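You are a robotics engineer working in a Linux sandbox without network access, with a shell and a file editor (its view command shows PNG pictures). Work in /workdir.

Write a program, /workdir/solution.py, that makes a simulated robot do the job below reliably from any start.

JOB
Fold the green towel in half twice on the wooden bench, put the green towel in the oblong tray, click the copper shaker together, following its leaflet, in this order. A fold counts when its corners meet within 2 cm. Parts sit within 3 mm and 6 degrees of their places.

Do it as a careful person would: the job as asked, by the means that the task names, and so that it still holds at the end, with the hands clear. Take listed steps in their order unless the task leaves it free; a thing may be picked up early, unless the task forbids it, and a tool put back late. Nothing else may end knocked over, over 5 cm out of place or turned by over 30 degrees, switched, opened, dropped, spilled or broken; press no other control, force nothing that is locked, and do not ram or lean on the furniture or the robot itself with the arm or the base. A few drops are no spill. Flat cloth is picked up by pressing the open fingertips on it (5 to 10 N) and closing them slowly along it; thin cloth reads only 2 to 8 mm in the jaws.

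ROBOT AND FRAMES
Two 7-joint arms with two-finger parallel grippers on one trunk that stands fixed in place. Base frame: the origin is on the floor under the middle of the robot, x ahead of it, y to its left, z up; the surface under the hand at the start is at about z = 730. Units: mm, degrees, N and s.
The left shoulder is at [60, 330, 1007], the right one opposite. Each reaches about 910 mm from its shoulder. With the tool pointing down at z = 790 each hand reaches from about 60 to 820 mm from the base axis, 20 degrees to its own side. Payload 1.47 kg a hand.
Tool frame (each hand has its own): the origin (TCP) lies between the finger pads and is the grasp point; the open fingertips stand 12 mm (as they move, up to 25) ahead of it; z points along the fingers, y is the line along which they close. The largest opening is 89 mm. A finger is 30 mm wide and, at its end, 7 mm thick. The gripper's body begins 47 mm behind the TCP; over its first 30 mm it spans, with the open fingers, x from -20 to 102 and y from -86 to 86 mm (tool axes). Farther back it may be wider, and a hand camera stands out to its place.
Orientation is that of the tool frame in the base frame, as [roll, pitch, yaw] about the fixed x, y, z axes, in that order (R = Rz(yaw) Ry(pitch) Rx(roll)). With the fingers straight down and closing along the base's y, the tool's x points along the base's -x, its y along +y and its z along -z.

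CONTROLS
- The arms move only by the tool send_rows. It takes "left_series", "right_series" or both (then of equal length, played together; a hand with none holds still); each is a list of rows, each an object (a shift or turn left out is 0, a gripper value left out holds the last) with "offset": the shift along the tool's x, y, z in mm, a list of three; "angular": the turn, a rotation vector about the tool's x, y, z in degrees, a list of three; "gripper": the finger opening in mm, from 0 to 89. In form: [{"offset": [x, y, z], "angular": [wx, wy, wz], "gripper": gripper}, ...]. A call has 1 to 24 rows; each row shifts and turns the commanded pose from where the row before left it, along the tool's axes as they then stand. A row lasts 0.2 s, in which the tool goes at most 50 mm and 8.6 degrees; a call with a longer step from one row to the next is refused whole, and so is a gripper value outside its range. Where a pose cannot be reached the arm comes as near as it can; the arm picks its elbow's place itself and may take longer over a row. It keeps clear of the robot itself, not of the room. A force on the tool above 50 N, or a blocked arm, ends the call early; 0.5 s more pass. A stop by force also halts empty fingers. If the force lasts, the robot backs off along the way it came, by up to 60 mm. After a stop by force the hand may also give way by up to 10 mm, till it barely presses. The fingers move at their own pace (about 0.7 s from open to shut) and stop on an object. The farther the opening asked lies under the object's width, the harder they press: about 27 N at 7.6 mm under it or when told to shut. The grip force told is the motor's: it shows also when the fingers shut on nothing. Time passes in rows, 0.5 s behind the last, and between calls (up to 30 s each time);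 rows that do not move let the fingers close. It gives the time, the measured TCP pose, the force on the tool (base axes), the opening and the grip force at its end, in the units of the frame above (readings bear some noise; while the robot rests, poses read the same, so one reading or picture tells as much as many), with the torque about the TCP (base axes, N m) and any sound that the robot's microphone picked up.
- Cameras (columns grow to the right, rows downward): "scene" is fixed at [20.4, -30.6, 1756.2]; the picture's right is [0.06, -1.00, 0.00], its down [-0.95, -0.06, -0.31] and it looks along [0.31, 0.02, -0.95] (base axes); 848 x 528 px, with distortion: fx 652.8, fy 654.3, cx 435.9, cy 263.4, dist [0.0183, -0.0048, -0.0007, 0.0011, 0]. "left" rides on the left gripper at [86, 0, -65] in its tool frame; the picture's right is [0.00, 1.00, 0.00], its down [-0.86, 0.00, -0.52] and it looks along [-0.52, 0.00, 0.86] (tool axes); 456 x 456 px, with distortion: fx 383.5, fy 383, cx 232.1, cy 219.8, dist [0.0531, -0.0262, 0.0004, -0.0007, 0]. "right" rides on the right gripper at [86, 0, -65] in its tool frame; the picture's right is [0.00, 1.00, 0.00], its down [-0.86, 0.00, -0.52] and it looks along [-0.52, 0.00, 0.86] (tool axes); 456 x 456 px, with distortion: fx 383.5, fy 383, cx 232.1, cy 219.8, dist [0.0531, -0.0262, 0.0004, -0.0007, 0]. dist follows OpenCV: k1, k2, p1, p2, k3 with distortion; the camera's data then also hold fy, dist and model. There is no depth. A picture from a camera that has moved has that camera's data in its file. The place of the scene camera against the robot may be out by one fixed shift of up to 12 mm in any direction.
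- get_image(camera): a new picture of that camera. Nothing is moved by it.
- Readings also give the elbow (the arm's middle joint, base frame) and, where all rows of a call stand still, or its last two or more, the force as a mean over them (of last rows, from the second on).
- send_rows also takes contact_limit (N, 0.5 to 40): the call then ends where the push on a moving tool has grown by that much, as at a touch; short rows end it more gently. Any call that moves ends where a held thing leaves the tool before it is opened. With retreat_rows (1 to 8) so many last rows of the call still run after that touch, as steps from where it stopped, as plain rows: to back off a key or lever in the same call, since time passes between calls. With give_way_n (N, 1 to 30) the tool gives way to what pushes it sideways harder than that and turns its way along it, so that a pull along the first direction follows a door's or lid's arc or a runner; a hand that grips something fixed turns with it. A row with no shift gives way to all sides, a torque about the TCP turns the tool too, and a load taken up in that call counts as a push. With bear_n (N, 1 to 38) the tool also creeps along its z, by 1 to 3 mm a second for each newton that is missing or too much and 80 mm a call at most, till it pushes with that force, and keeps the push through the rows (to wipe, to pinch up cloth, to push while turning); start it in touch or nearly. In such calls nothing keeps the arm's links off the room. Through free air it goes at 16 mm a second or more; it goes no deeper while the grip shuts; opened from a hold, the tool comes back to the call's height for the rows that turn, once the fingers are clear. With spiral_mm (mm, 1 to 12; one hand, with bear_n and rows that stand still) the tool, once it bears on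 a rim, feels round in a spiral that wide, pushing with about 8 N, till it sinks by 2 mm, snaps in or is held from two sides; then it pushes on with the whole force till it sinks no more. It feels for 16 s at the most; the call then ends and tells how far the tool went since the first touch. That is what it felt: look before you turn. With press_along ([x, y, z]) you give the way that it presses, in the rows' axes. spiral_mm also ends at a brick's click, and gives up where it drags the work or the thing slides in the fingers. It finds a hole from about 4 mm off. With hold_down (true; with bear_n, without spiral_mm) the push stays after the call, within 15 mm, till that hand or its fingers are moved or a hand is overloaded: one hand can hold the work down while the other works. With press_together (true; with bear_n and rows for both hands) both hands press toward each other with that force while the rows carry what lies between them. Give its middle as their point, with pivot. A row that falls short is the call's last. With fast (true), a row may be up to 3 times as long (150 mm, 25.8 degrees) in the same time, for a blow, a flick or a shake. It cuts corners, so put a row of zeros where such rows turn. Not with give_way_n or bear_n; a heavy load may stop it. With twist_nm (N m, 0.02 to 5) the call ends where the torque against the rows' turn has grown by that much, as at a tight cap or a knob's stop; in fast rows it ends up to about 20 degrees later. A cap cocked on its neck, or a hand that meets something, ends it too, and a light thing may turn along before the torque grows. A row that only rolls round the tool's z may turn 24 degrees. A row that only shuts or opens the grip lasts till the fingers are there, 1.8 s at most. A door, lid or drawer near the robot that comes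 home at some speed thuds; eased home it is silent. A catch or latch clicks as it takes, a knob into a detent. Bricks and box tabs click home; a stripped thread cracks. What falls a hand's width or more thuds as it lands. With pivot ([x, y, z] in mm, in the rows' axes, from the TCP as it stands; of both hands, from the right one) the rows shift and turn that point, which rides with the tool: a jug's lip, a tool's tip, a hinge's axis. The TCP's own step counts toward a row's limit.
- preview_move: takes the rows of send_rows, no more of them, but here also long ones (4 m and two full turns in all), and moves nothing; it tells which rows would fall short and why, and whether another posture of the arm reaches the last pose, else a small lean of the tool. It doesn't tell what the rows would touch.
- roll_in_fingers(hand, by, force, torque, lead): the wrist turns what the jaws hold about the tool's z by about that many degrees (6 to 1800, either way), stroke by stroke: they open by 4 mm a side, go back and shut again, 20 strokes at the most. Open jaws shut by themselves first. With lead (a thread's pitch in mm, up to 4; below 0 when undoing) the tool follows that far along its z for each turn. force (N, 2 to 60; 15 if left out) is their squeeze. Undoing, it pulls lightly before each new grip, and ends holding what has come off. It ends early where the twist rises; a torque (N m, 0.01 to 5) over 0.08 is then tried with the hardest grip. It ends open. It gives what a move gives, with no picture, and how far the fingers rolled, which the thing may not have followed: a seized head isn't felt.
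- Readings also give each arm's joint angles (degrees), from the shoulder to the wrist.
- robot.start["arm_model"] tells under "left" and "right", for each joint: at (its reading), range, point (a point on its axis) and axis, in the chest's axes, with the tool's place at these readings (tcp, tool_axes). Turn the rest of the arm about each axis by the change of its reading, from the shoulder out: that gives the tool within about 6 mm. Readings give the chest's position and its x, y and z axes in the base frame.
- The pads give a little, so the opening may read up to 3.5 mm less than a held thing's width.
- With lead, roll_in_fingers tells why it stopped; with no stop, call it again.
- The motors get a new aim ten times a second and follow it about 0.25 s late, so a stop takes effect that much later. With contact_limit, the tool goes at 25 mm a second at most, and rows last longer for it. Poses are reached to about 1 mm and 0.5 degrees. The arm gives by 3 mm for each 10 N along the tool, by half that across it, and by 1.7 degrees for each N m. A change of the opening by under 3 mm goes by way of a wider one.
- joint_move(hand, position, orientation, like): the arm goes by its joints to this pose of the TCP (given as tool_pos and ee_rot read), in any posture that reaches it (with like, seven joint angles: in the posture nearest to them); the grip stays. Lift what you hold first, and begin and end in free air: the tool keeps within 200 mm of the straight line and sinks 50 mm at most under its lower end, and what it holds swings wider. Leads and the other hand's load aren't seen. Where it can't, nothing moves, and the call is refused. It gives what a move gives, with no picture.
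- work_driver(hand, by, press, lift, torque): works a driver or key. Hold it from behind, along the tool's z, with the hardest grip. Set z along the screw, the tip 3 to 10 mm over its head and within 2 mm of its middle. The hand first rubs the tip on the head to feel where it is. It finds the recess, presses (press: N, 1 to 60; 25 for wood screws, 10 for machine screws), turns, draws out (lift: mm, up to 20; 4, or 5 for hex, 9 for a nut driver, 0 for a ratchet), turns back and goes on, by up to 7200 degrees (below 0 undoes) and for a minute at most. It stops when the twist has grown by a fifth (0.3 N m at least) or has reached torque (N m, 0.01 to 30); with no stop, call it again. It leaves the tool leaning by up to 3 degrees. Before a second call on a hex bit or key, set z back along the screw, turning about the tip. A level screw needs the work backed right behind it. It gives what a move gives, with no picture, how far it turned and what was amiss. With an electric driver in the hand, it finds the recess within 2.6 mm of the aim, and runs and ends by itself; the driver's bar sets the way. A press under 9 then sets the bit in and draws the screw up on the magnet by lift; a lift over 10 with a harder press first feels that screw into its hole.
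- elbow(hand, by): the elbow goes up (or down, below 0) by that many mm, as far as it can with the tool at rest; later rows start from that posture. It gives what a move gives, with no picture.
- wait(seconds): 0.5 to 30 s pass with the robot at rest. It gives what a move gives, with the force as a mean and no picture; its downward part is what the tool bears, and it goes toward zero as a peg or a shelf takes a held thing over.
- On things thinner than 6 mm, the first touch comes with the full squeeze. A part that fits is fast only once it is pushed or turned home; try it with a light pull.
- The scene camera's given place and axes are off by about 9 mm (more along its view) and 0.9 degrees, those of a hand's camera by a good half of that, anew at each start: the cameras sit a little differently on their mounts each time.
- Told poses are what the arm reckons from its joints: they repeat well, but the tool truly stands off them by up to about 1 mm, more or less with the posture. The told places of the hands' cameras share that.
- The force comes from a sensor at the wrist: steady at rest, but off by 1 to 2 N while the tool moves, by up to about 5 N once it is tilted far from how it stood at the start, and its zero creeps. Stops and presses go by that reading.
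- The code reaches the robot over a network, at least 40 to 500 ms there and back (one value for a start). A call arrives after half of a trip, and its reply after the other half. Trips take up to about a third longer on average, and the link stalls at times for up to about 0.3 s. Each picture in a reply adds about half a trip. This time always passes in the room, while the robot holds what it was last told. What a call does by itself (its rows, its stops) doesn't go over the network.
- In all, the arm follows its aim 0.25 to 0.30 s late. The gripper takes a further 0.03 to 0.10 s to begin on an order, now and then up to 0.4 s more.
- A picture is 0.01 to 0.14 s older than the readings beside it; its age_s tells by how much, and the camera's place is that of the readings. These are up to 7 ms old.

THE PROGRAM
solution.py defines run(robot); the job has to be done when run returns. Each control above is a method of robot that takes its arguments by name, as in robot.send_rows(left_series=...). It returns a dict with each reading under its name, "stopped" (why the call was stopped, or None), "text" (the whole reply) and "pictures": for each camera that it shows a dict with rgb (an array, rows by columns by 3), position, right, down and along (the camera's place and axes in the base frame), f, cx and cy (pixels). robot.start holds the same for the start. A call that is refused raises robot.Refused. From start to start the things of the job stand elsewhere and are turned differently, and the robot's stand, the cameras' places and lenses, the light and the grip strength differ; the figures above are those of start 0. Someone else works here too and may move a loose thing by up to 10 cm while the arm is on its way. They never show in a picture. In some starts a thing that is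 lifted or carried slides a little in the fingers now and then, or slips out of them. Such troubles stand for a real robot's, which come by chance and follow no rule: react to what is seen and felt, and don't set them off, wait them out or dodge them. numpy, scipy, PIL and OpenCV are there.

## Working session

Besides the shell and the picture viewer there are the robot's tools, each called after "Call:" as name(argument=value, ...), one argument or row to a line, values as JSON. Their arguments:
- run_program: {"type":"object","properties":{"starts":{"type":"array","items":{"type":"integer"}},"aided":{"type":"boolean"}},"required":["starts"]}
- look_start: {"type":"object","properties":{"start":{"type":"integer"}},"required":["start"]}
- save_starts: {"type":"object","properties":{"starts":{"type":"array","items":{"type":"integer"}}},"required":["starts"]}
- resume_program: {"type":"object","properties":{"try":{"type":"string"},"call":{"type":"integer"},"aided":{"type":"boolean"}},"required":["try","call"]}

Start 0 reads:
time_s: 0.0
left_tool_pos: [509.7, 98.8, 996.8]
left_ee_rot: [-180.0, 0.0, -179.9]
left_force: [0.0, 0.0, 0.0]
left_moment: [0.0, 0.0, 0.0]
left_grip_width: 88.8
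left_grasp_force: 0.1
left_joint angles: [11.6, 6.1, 16.4, 105.1, -1.8, 69.1, -151.4]
left_elbow: [136.0, 298.9, 1292.9]
right_tool_pos: [489.4, -398.9, 1009.9]
right_ee_rot: [179.8, -0.1, 179.9]
right_force: [0.0, 0.0, 0.0]
right_moment: [0.0, 0.0, 0.0]
right_grip_width: 88.8
right_grasp_force: 0.1
right_joint angles: [89.7, -57.9, -67.2, 114.0, -51.4, 94.8, -147.8]
right_elbow: [106.9, -567.9, 1179.9]
chest position: [-0.0, -0.0, 1007.1]
chest axes: [[1.0, 0.0004, 0.0], [-0.0004, 1.0, 0.0], [0.0, 0.0, 1.0]]
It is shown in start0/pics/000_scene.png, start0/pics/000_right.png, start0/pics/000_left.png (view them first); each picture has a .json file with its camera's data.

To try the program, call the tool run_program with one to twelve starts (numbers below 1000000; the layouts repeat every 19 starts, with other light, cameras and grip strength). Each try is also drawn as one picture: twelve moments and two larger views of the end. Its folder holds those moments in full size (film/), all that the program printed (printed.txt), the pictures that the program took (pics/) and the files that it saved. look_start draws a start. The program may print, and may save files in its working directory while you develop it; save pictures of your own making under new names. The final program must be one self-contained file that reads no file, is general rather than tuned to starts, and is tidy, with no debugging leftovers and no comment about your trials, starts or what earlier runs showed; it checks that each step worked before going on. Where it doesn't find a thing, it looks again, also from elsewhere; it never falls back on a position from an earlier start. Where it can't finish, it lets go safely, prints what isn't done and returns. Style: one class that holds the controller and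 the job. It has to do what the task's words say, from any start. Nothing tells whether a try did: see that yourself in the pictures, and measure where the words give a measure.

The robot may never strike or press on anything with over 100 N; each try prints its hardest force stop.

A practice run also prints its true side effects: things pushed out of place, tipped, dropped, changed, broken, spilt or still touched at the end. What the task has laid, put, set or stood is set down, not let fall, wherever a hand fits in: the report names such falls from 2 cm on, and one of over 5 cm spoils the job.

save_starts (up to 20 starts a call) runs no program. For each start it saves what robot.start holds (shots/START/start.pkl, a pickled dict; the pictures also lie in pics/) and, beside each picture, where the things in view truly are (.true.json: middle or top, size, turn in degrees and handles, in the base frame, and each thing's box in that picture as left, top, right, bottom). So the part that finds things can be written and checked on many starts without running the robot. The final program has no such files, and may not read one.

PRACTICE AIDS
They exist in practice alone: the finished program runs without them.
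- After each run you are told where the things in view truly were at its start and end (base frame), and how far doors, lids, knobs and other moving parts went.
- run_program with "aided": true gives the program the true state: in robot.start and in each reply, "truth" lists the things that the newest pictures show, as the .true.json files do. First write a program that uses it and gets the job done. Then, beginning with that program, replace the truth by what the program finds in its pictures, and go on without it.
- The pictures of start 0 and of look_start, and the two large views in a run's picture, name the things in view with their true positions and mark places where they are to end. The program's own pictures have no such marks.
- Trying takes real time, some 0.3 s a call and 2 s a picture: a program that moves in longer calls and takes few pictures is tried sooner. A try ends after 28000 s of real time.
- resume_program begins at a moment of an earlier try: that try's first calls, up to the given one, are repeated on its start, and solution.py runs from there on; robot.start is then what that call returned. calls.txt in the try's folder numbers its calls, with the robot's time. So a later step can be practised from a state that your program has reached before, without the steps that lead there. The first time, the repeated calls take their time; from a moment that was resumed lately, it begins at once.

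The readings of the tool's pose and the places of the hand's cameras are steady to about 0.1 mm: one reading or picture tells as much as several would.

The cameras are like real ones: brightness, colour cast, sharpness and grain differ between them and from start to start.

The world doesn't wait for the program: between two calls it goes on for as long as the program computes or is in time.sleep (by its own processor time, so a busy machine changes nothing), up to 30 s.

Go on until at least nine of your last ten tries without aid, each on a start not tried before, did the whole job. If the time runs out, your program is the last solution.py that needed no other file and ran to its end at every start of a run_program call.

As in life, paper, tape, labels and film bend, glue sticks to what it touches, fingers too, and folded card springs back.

```bash
cd /workdir; ls -laR . | head -50; cat start0/pics/*.json; nproc; free -g; python3 -V
```

```text
.:
total 16
drwxr-xr-x  4 agent agent 4096 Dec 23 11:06 .
drwxr-xr-x 22 root  root  4096 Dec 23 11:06 ..
drwxr-xr-x  2 agent agent 4096 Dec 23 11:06 pics
drwxr-xr-x  3 agent agent 4096 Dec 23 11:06 start0

./pics:
total 8
drwxr-xr-x 2 agent agent 4096 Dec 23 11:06 .
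drwxr-xr-x 4 agent agent 4096 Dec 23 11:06 ..

./start0:
total 12
drwxr-xr-x 3 agent agent 4096 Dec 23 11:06 .
drwxr-xr-x 4 agent agent 4096 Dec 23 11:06 ..
drwxr-xr-x 2 agent agent 4096 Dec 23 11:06 pics

./start0/pics:
total 1164
drwxr-xr-x 2 agent agent   4096 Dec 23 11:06 .
drwxr-xr-x 3 agent agent   4096 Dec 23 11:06 ..
-rw-r--r-- 1 agent agent    271 Jan  1  1970 000_left.json
-rw-r--r-- 1 agent agent 234520 Jan  1  1970 000_left.png
-rw-r--r-- 1 agent agent    272 Jan  1  1970 000_right.json
-rw-r--r-- 1 agent agent 250252 Jan  1  1970 000_right.png
-rw-r--r-- 1 agent agent    271 Jan  1  1970 000_scene.json
-rw-r--r-- 1 agent agent 676233 Jan  1  1970 000_scene.png
{"position": [422.7, 97.8, 1060.8], "right": [-0.0011, 1.0, 0.0006], "down": [0.8548, 0.0006, 0.5189], "along": [0.5189, 0.0011, -0.8548], "f": 383.5, "cx": 232.1, "cy": 219.8, "fy": 383.0, "dist": [0.0531, -0.0262, 0.0004, -0.0007, 0], "model": "radial", "age_s": 0.136}{"position": [403.4, -399.4, 1074.8], "right": [0.002, 1.0, 0.0037], "down": [0.8564, -0.0036, 0.5163], "along": [0.5163, 0.0022, -0.8564], "f": 383.5, "cx": 232.1, "cy": 219.8, "fy": 383.0, "dist": [0.0531, -0.0262, 0.0004, -0.0007, 0], "model": "radial", "age_s": 0.116}{"position": [20.4, -30.6, 1756.2], "right": [0.0587, -0.9983, 0.0], "down": [-0.9489, -0.0558, -0.3106], "along": [0.31, 0.0182, -0.9506], "f": 652.8, "cx": 435.9, "cy": 263.4, "fy": 654.3, "dist": [0.0183, -0.0048, -0.0007, 0.0011, 0], "model": "radial", "age_s": 0.12}2
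               total        used        free      shared  buff/cache   available
Mem:               3           0           3           0           0           3
Swap:              0           0           0
Python 3.13.15
```

View /workdir/start0/pics/000_scene.png

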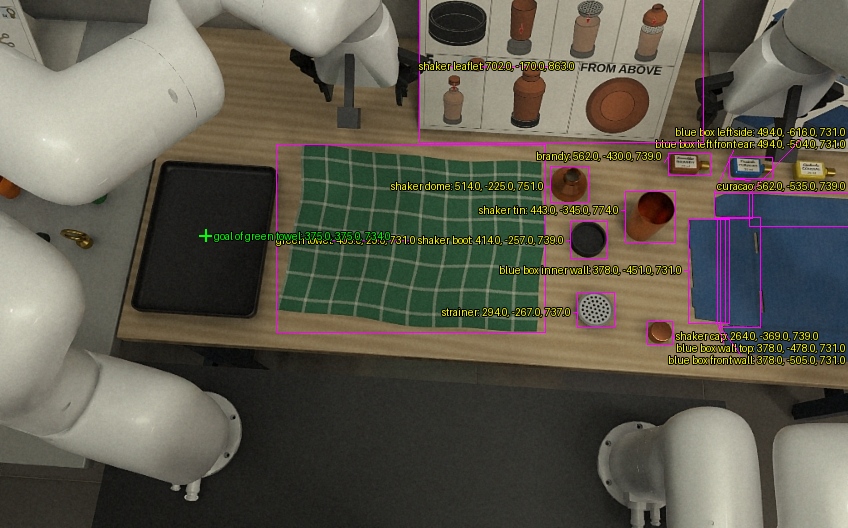

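View /workdir/start0/pics/000_right.png

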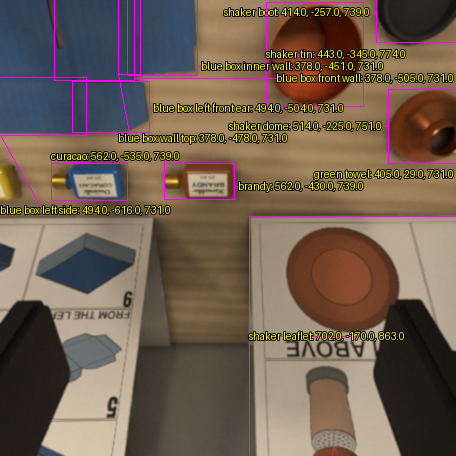

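View /workdir/start0/pics/000_left.png

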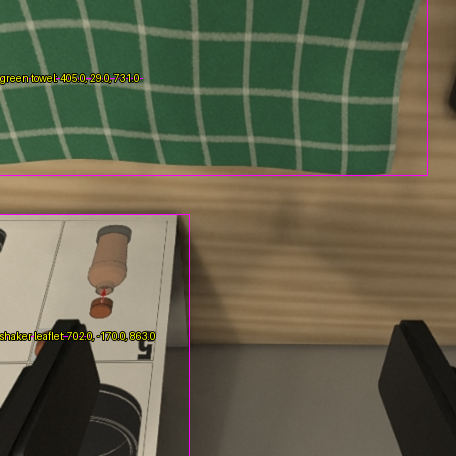

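Call:
save_starts(
  starts=[0,1,2,3,4,5,6,7,8,9,10,11,12,13,14,15,16,17,18],
)

```text
shots/0: start.pkl, pics/000_scene.true.json, pics/000_right.true.json, pics/000_left.true.json
shots/1: start.pkl, pics/000_scene.true.json, pics/000_right.true.json, pics/000_left.true.json
shots/2: start.pkl, pics/000_scene.true.json, pics/000_right.true.json, pics/000_left.true.json
shots/3: start.pkl, pics/000_scene.true.json, pics/000_right.true.json, pics/000_left.true.json
shots/4: start.pkl, pics/000_scene.true.json, pics/000_right.true.json, pics/000_left.true.json
shots/5: start.pkl, pics/000_scene.true.json, pics/000_right.true.json, pics/000_left.true.json
shots/6: start.pkl, pics/000_scene.true.json, pics/000_right.true.json, pics/000_left.true.json
shots/7: start.pkl, pics/000_scene.true.json, pics/000_right.true.json, pics/000_left.true.json
shots/8: start.pkl, pics/000_scene.true.json, pics/000_right.true.json, pics/000_left.true.json
shots/9: start.pkl, pics/000_scene.true.json, pics/000_right.true.json, pics/000_left.true.json
shots/10: start.pkl, pics/000_scene.true.json, pics/000_right.true.json, pics/000_left.true.json
shots/11: start.pkl, pics/000_scene.true.json, pics/000_right.true.json, pics/000_left.true.json
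shots/12: start.pkl, pics/000_scene.true.json, pics/000_right.true.json, pics/000_left.true.json
shots/13: start.pkl, pics/000_scene.true.json, pics/000_right.true.json, pics/000_left.true.json
shots/14: start.pkl, pics/000_scene.true.json, pics/000_right.true.json, pics/000_left.true.json
shots/15: start.pkl, pics/000_scene.true.json, pics/000_right.true.json, pics/000_left.true.json
shots/16: start.pkl, pics/000_scene.true.json, pics/000_right.true.json, pics/000_left.true.json
shots/17: start.pkl, pics/000_scene.true.json, pics/000_right.true.json, pics/000_left.true.json
shots/18: start.pkl, pics/000_scene.true.json, pics/000_right.true.json, pics/000_left.true.json
```

```bash
cd /workdir; ls shots/0 shots/0/pics; python3 -c "
import json,pickle
d=json.load(open('shots/0/pics/000_scene.true.json'))
print(type(d))
for t in (d if isinstance(d,list) else d.items()): print(t)
s=pickle.load(open('shots/0/start.pkl','rb'))
for k,v in s.items():
    if k=='pictures':
        for c,p in v.items(): print(c,{a:(b if a!='rgb' else b.shape) for a,b in p.items()})
    else: print(k,v)
"; pip list 2>/dev/null
```

```text
shots/0:
pics
start.pkl

shots/0/pics:
000_left.json
000_left.png
000_left.true.json
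000_right.json
000_right.png
000_right.true.json
000_scene.json
000_scene.png
000_scene.true.json
<class 'dict'>
('time_s', 0.0)
('things', [{'name': 'green towel', 'centre': [405.0, 29.0, 731.0], 'corners': [[262.0, 247.0, 731.0], [254.0, -176.0, 731.0], [554.0, -179.0, 732.0], [563.0, 244.0, 731.0]], 'top_z': 732.0, 'own_corners': [[563.0, 244.0, 731.0], [262.0, 247.0, 731.0], [254.0, -176.0, 731.0], [554.0, -179.0, 732.0]], 'lies_open': 1.0, 'box': [276, 144, 545, 332]}, {'name': 'wooden bench', 'top': [499.0, -251.0, 730.0], 'size': [1477.0, 580.0], 'yaw': 90.0}, {'name': 'tray', 'top': [375.0, 375.0, 734.0], 'size': [194.0, 259.0], 'yaw': -90.0}, {'name': 'shaker boot', 'centre': [414.0, -257.0, 739.0], 'size': [58.0, 58.0, 18.0], 'yaw': 8.0, 'tilt': 0, 'foot_top_z': [730.0, 748.0], 'box': [570, 221, 607, 258]}, {'name': 'shaker tin', 'centre': [443.0, -345.0, 774.0], 'size': [58.0, 57.0, 88.0], 'yaw': -84.0, 'tilt': 0, 'foot_top_z': [730.0, 818.0], 'box': [625, 191, 675, 242]}, {'name': 'strainer', 'centre': [294.0, -267.0, 737.0], 'size': [58.0, 58.0, 14.0], 'yaw': 77.0, 'tilt': 0, 'foot_top_z': [730.0, 743.0], 'box': [577, 292, 614, 327]}, {'name': 'shaker dome', 'centre': [514.0, -225.0, 751.0], 'size': [64.0, 64.0, 43.0], 'yaw': 74.0, 'tilt': 0, 'foot_top_z': [730.0, 773.0], 'box': [550, 166, 588, 202]}, {'name': 'shaker cap', 'centre': [264.0, -369.0, 739.0], 'size': [34.0, 34.0, 19.0], 'yaw': -141.0, 'tilt': 0, 'foot_top_z': [730.0, 749.0], 'box': [647, 321, 672, 344]}, {'name': 'brandy', 'centre': [562.0, -430.0, 739.0], 'size': [66.0, 33.0, 19.0], 'yaw': -90.0, 'tilt': 0, 'foot_top_z': [730.0, 749.0], 'box': [668, 153, 710, 175]}, {'name': 'blue box left front ear', 'centre': [494.0, -504.0, 731.0], 'handles': [[484.0, -481.0, 731.0]], 'moves': 'turns', 'axis':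 [1.0, 0.0, 0.0], 'pivot': [494.0, -533.0, 731.0], 'now': -0.0, 'shut_open': [90.0, 0.0], 'box': [714, 193, 752, 218]}, {'name': 'blue box inner wall', 'centre': [378.0, -451.0, 731.0], 'handles': [[378.0, -435.0, 731.0]], 'moves': 'turns', 'axis': [1.0, 0.0, 0.0], 'pivot': [378.0, -475.0, 731.0], 'now': 0.0, 'shut_open': [90.0, 0.0], 'box': [688, 219, 725, 323]}, {'name': 'curacao', 'centre': [562.0, -535.0, 739.0], 'size': [66.0, 33.0, 19.0], 'yaw': -90.0, 'tilt': 0, 'foot_top_z': [730.0, 749.0], 'box': [729, 157, 772, 178]}, {'name': 'blue box wall top', 'centre': [378.0, -478.0, 731.0], 'moves': 'turns', 'axis': [1.0, 0.0, 0.0], 'pivot': [378.0, -482.0, 731.0], 'now': -0.0, 'shut_open': [90.0, 0.0], 'box': [717, 219, 729, 323]}, {'name': 'blue box front wall', 'centre': [378.0, -505.0, 731.0], 'moves': 'turns', 'axis': [1.0, 0.0, 0.0], 'pivot': [378.0, -530.0, 731.0], 'now': -0.0, 'shut_open': [90.0, 0.0], 'box': [720, 217, 760, 327]}, {'name': 'blue box left side', 'centre': [494.0, -616.0, 731.0], 'moves': 'turns', 'axis': [0.0, -1.0, 0.0], 'pivot': [470.0, -616.0, 731.0], 'now': 0.0, 'shut_open': [90.0, 0.0], 'box': [749, 193, 854, 226]}, {'name': 'shaker leaflet', 'centre': [702.0, -170.0, 863.0], 'size': [420.0, 193.0, 265.0], 'yaw': -90.0, 'tilt': 0, 'foot_top_z': [730.0, 995.0], 'box': [419, -11, 703, 142]}])
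stopped None
text time_s: 0.0
left_tool_pos: [509.7, 98.8, 996.8]
left_ee_rot: [-180.0, 0.0, -179.9]
left_force: [0.0, 0.0, 0.0]
left_moment: [0.0, 0.0, 0.0]
left_grip_width: 88.8
left_grasp_force: 0.1
left_joint angles: [11.6, 6.1, 16.4, 105.1, -1.8, 69.1, -151.4]
left_elbow: [136.0, 298.9, 1292.9]
right_tool_pos: [489.4, -398.9, 1009.9]
right_ee_rot: [179.8, -0.1, 179.9]
right_force: [0.0, 0.0, 0.0]
right_moment: [0.0, 0.0, 0.0]
right_grip_width: 88.8
right_grasp_force: 0.1
right_joint angles: [89.7, -57.9, -67.2, 114.0, -51.4, 94.8, -147.8]
right_elbow: [106.9, -567.9, 1179.9]
chest position: [-0.0, -0.0, 1007.1]
chest axes: [[1.0, 0.0004, 0.0], [-0.0004, 1.0, 0.0], [0.0, 0.0, 1.0]]
time_s 0.0
left_tool_pos [509.7, 98.8, 996.8]
left_ee_rot [-180.0, 0.0, -179.9]
left_force [0.0, 0.0, 0.0]
left_moment [0.0, 0.0, 0.0]
left_grip_width 88.8
left_grasp_force 0.1
left_joint angles [11.6, 6.1, 16.4, 105.1, -1.8, 69.1, -151.4]
left_elbow [136.0, 298.9, 1292.9]
right_tool_pos [489.4, -398.9, 1009.9]
right_ee_rot [179.8, -0.1, 179.9]
right_force [0.0, 0.0, 0.0]
right_moment [0.0, 0.0, 0.0]
right_grip_width 88.8
right_grasp_force 0.1
right_joint angles [89.7, -57.9, -67.2, 114.0, -51.4, 94.8, -147.8]
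right_elbow [106.9, -567.9, 1179.9]
chest position [-0.0, -0.0, 1007.1]
chest axes [[1.0, 0.0004, 0.0], [-0.0004, 1.0, 0.0], [0.0, 0.0, 1.0]]
scene {'position': array([  20.4,  -30.6, 1756.2]), 'right': array([ 0.0587, -0.9983,  0.    ]), 'down': array([-0.9489, -0.0558, -0.3106]), 'along': array([ 0.31  ,  0.0182, -0.9506]), 'f': 652.8, 'cx': 435.9, 'cy': 263.4, 'fy': 654.3, 'dist': array([ 0.0183, -0.0048, -0.0007,  0.0011,  0.    ]), 'model': 'radial', 'age_s': 0.12, 'rgb': (528, 848, 3)}
right {'position': array([ 403.4, -399.4, 1074.8]), 'right': array([0.002 , 1.    , 0.0037]), 'down': array([ 0.8564, -0.0036,  0.5163]), 'along': array([ 0.5163,  0.0022, -0.8564]), 'f': 383.5, 'cx': 232.1, 'cy': 219.8, 'fy': 383.0, 'dist': array([ 0.0531, -0.0262,  0.0004, -0.0007,  0.    ]), 'model': 'radial', 'age_s': 0.116, 'rgb': (456, 456, 3)}
left {'position': array([ 422.7,   97.8, 1060.8]), 'right': array([-1.1e-03,  1.0e+00,  6.0e-04]), 'down': array([8.548e-01, 6.000e-04, 5.189e-01]), 'along': array([ 0.5189,  0.0011, -0.8548]), 'f': 383.5, 'cx': 232.1, 'cy': 219.8, 'fy': 383.0, 'dist': array([ 0.0531, -0.0262,  0.0004, -0.0007,  0.    ]), 'model': 'radial', 'age_s': 0.136, 'rgb': (456, 456, 3)}
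arm_model {'left': {'at': [11.64, 6.07, 16.38, 105.06, -1.84, 69.08, -151.36], 'range': [[-175.0, 175.0], [-116.0, 118.0], [-175.0, 175.0], [-3.0, 181.0], [-175.0, 175.0], [-95.0, 178.0], [-175.0, 175.0]], 'point': [[60.0, 330.0, 0.0], [60.0, 330.0, 0.0], [90.3, 323.8, 291.4], [136.4, 299.1, 286.0], [442.8, 135.0, 236.4], [442.8, 135.0, 236.4], [509.6, 98.6, 139.5]], 'axis': [[0.0, 0.0, -1.0], [0.2018, 0.9794, 0.0], [-0.1035, 0.0213, -0.9944], [0.4683, 0.883, -0.0298], [-0.8205, 0.4472, 0.3562], [0.4786, 0.878, 0.0003], [-0.0008, 0.0002, 1.0]], 'slides': [False, False, False, False, False, False, False], 'tcp': [509.7, 98.5, -10.3], 'tool_axes': [[-1.0, -0.0007, -0.0008], [-0.0007, 1.0, -0.0002], [0.0008, -0.0002, -1.0]]}, 'right': {'at': [89.68, -57.92, -67.19, 114.03, -51.4, 94.8, -147.83], 'range': [[-175.0, 175.0], [-116.0, 118.0], [-175.0, 175.0], [-3.0, 181.0], [-175.0, 175.0], [-95.0, 178.0], [-175.0, 175.0]], 'point': [[60.0, -330.0, 0.0], [60.0, -330.0, 0.0], [58.6, -578.3, 155.6], [107.1, -567.7, 172.8], [425.2, -440.4, 249.5], [425.2, -440.4, 249.5], [489.5, -399.8, 152.5]], 'axis': [[0.0, 0.0, 1.0], [-1.0, 0.0056, 0.0], [-0.0048, -0.8473, 0.5311], [-0.3849, 0.4917, 0.7811], [0.8449, 0.5284, 0.0838], [-0.5305, 0.8477, 0.0037], [-0.0019, 0.0032, -1.0]], 'slides': [False, False, False, False, False, False, False], 'tcp': [489.2, -399.3, 2.7], 'tool_axes': [[-1.0, 0.0023, 0.0019], [0.0023, 1.0, 0.0032], [-0.0019, 0.0032, -1.0]]}}
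```

```bash
cd /workdir; mkdir -p my; python3 -c "
import cv2,numpy as np
ims=[cv2.imread(f'shots/{i}/pics/000_scene.png') for i in range(19)]
for i,im in enumerate(ims): cv2.putText(im,str(i),(400,500),0,1.2,(0,255,255),2)
ims.append(np.zeros_like(ims[0]))
for k in range(5):
    a=ims[4*k:4*k+4]
    cv2.imwrite(f'my/m{k}.png',np.vstack([np.hstack(a[:2]),np.hstack(a[2:])]))
"
```

```text
(no output)
```

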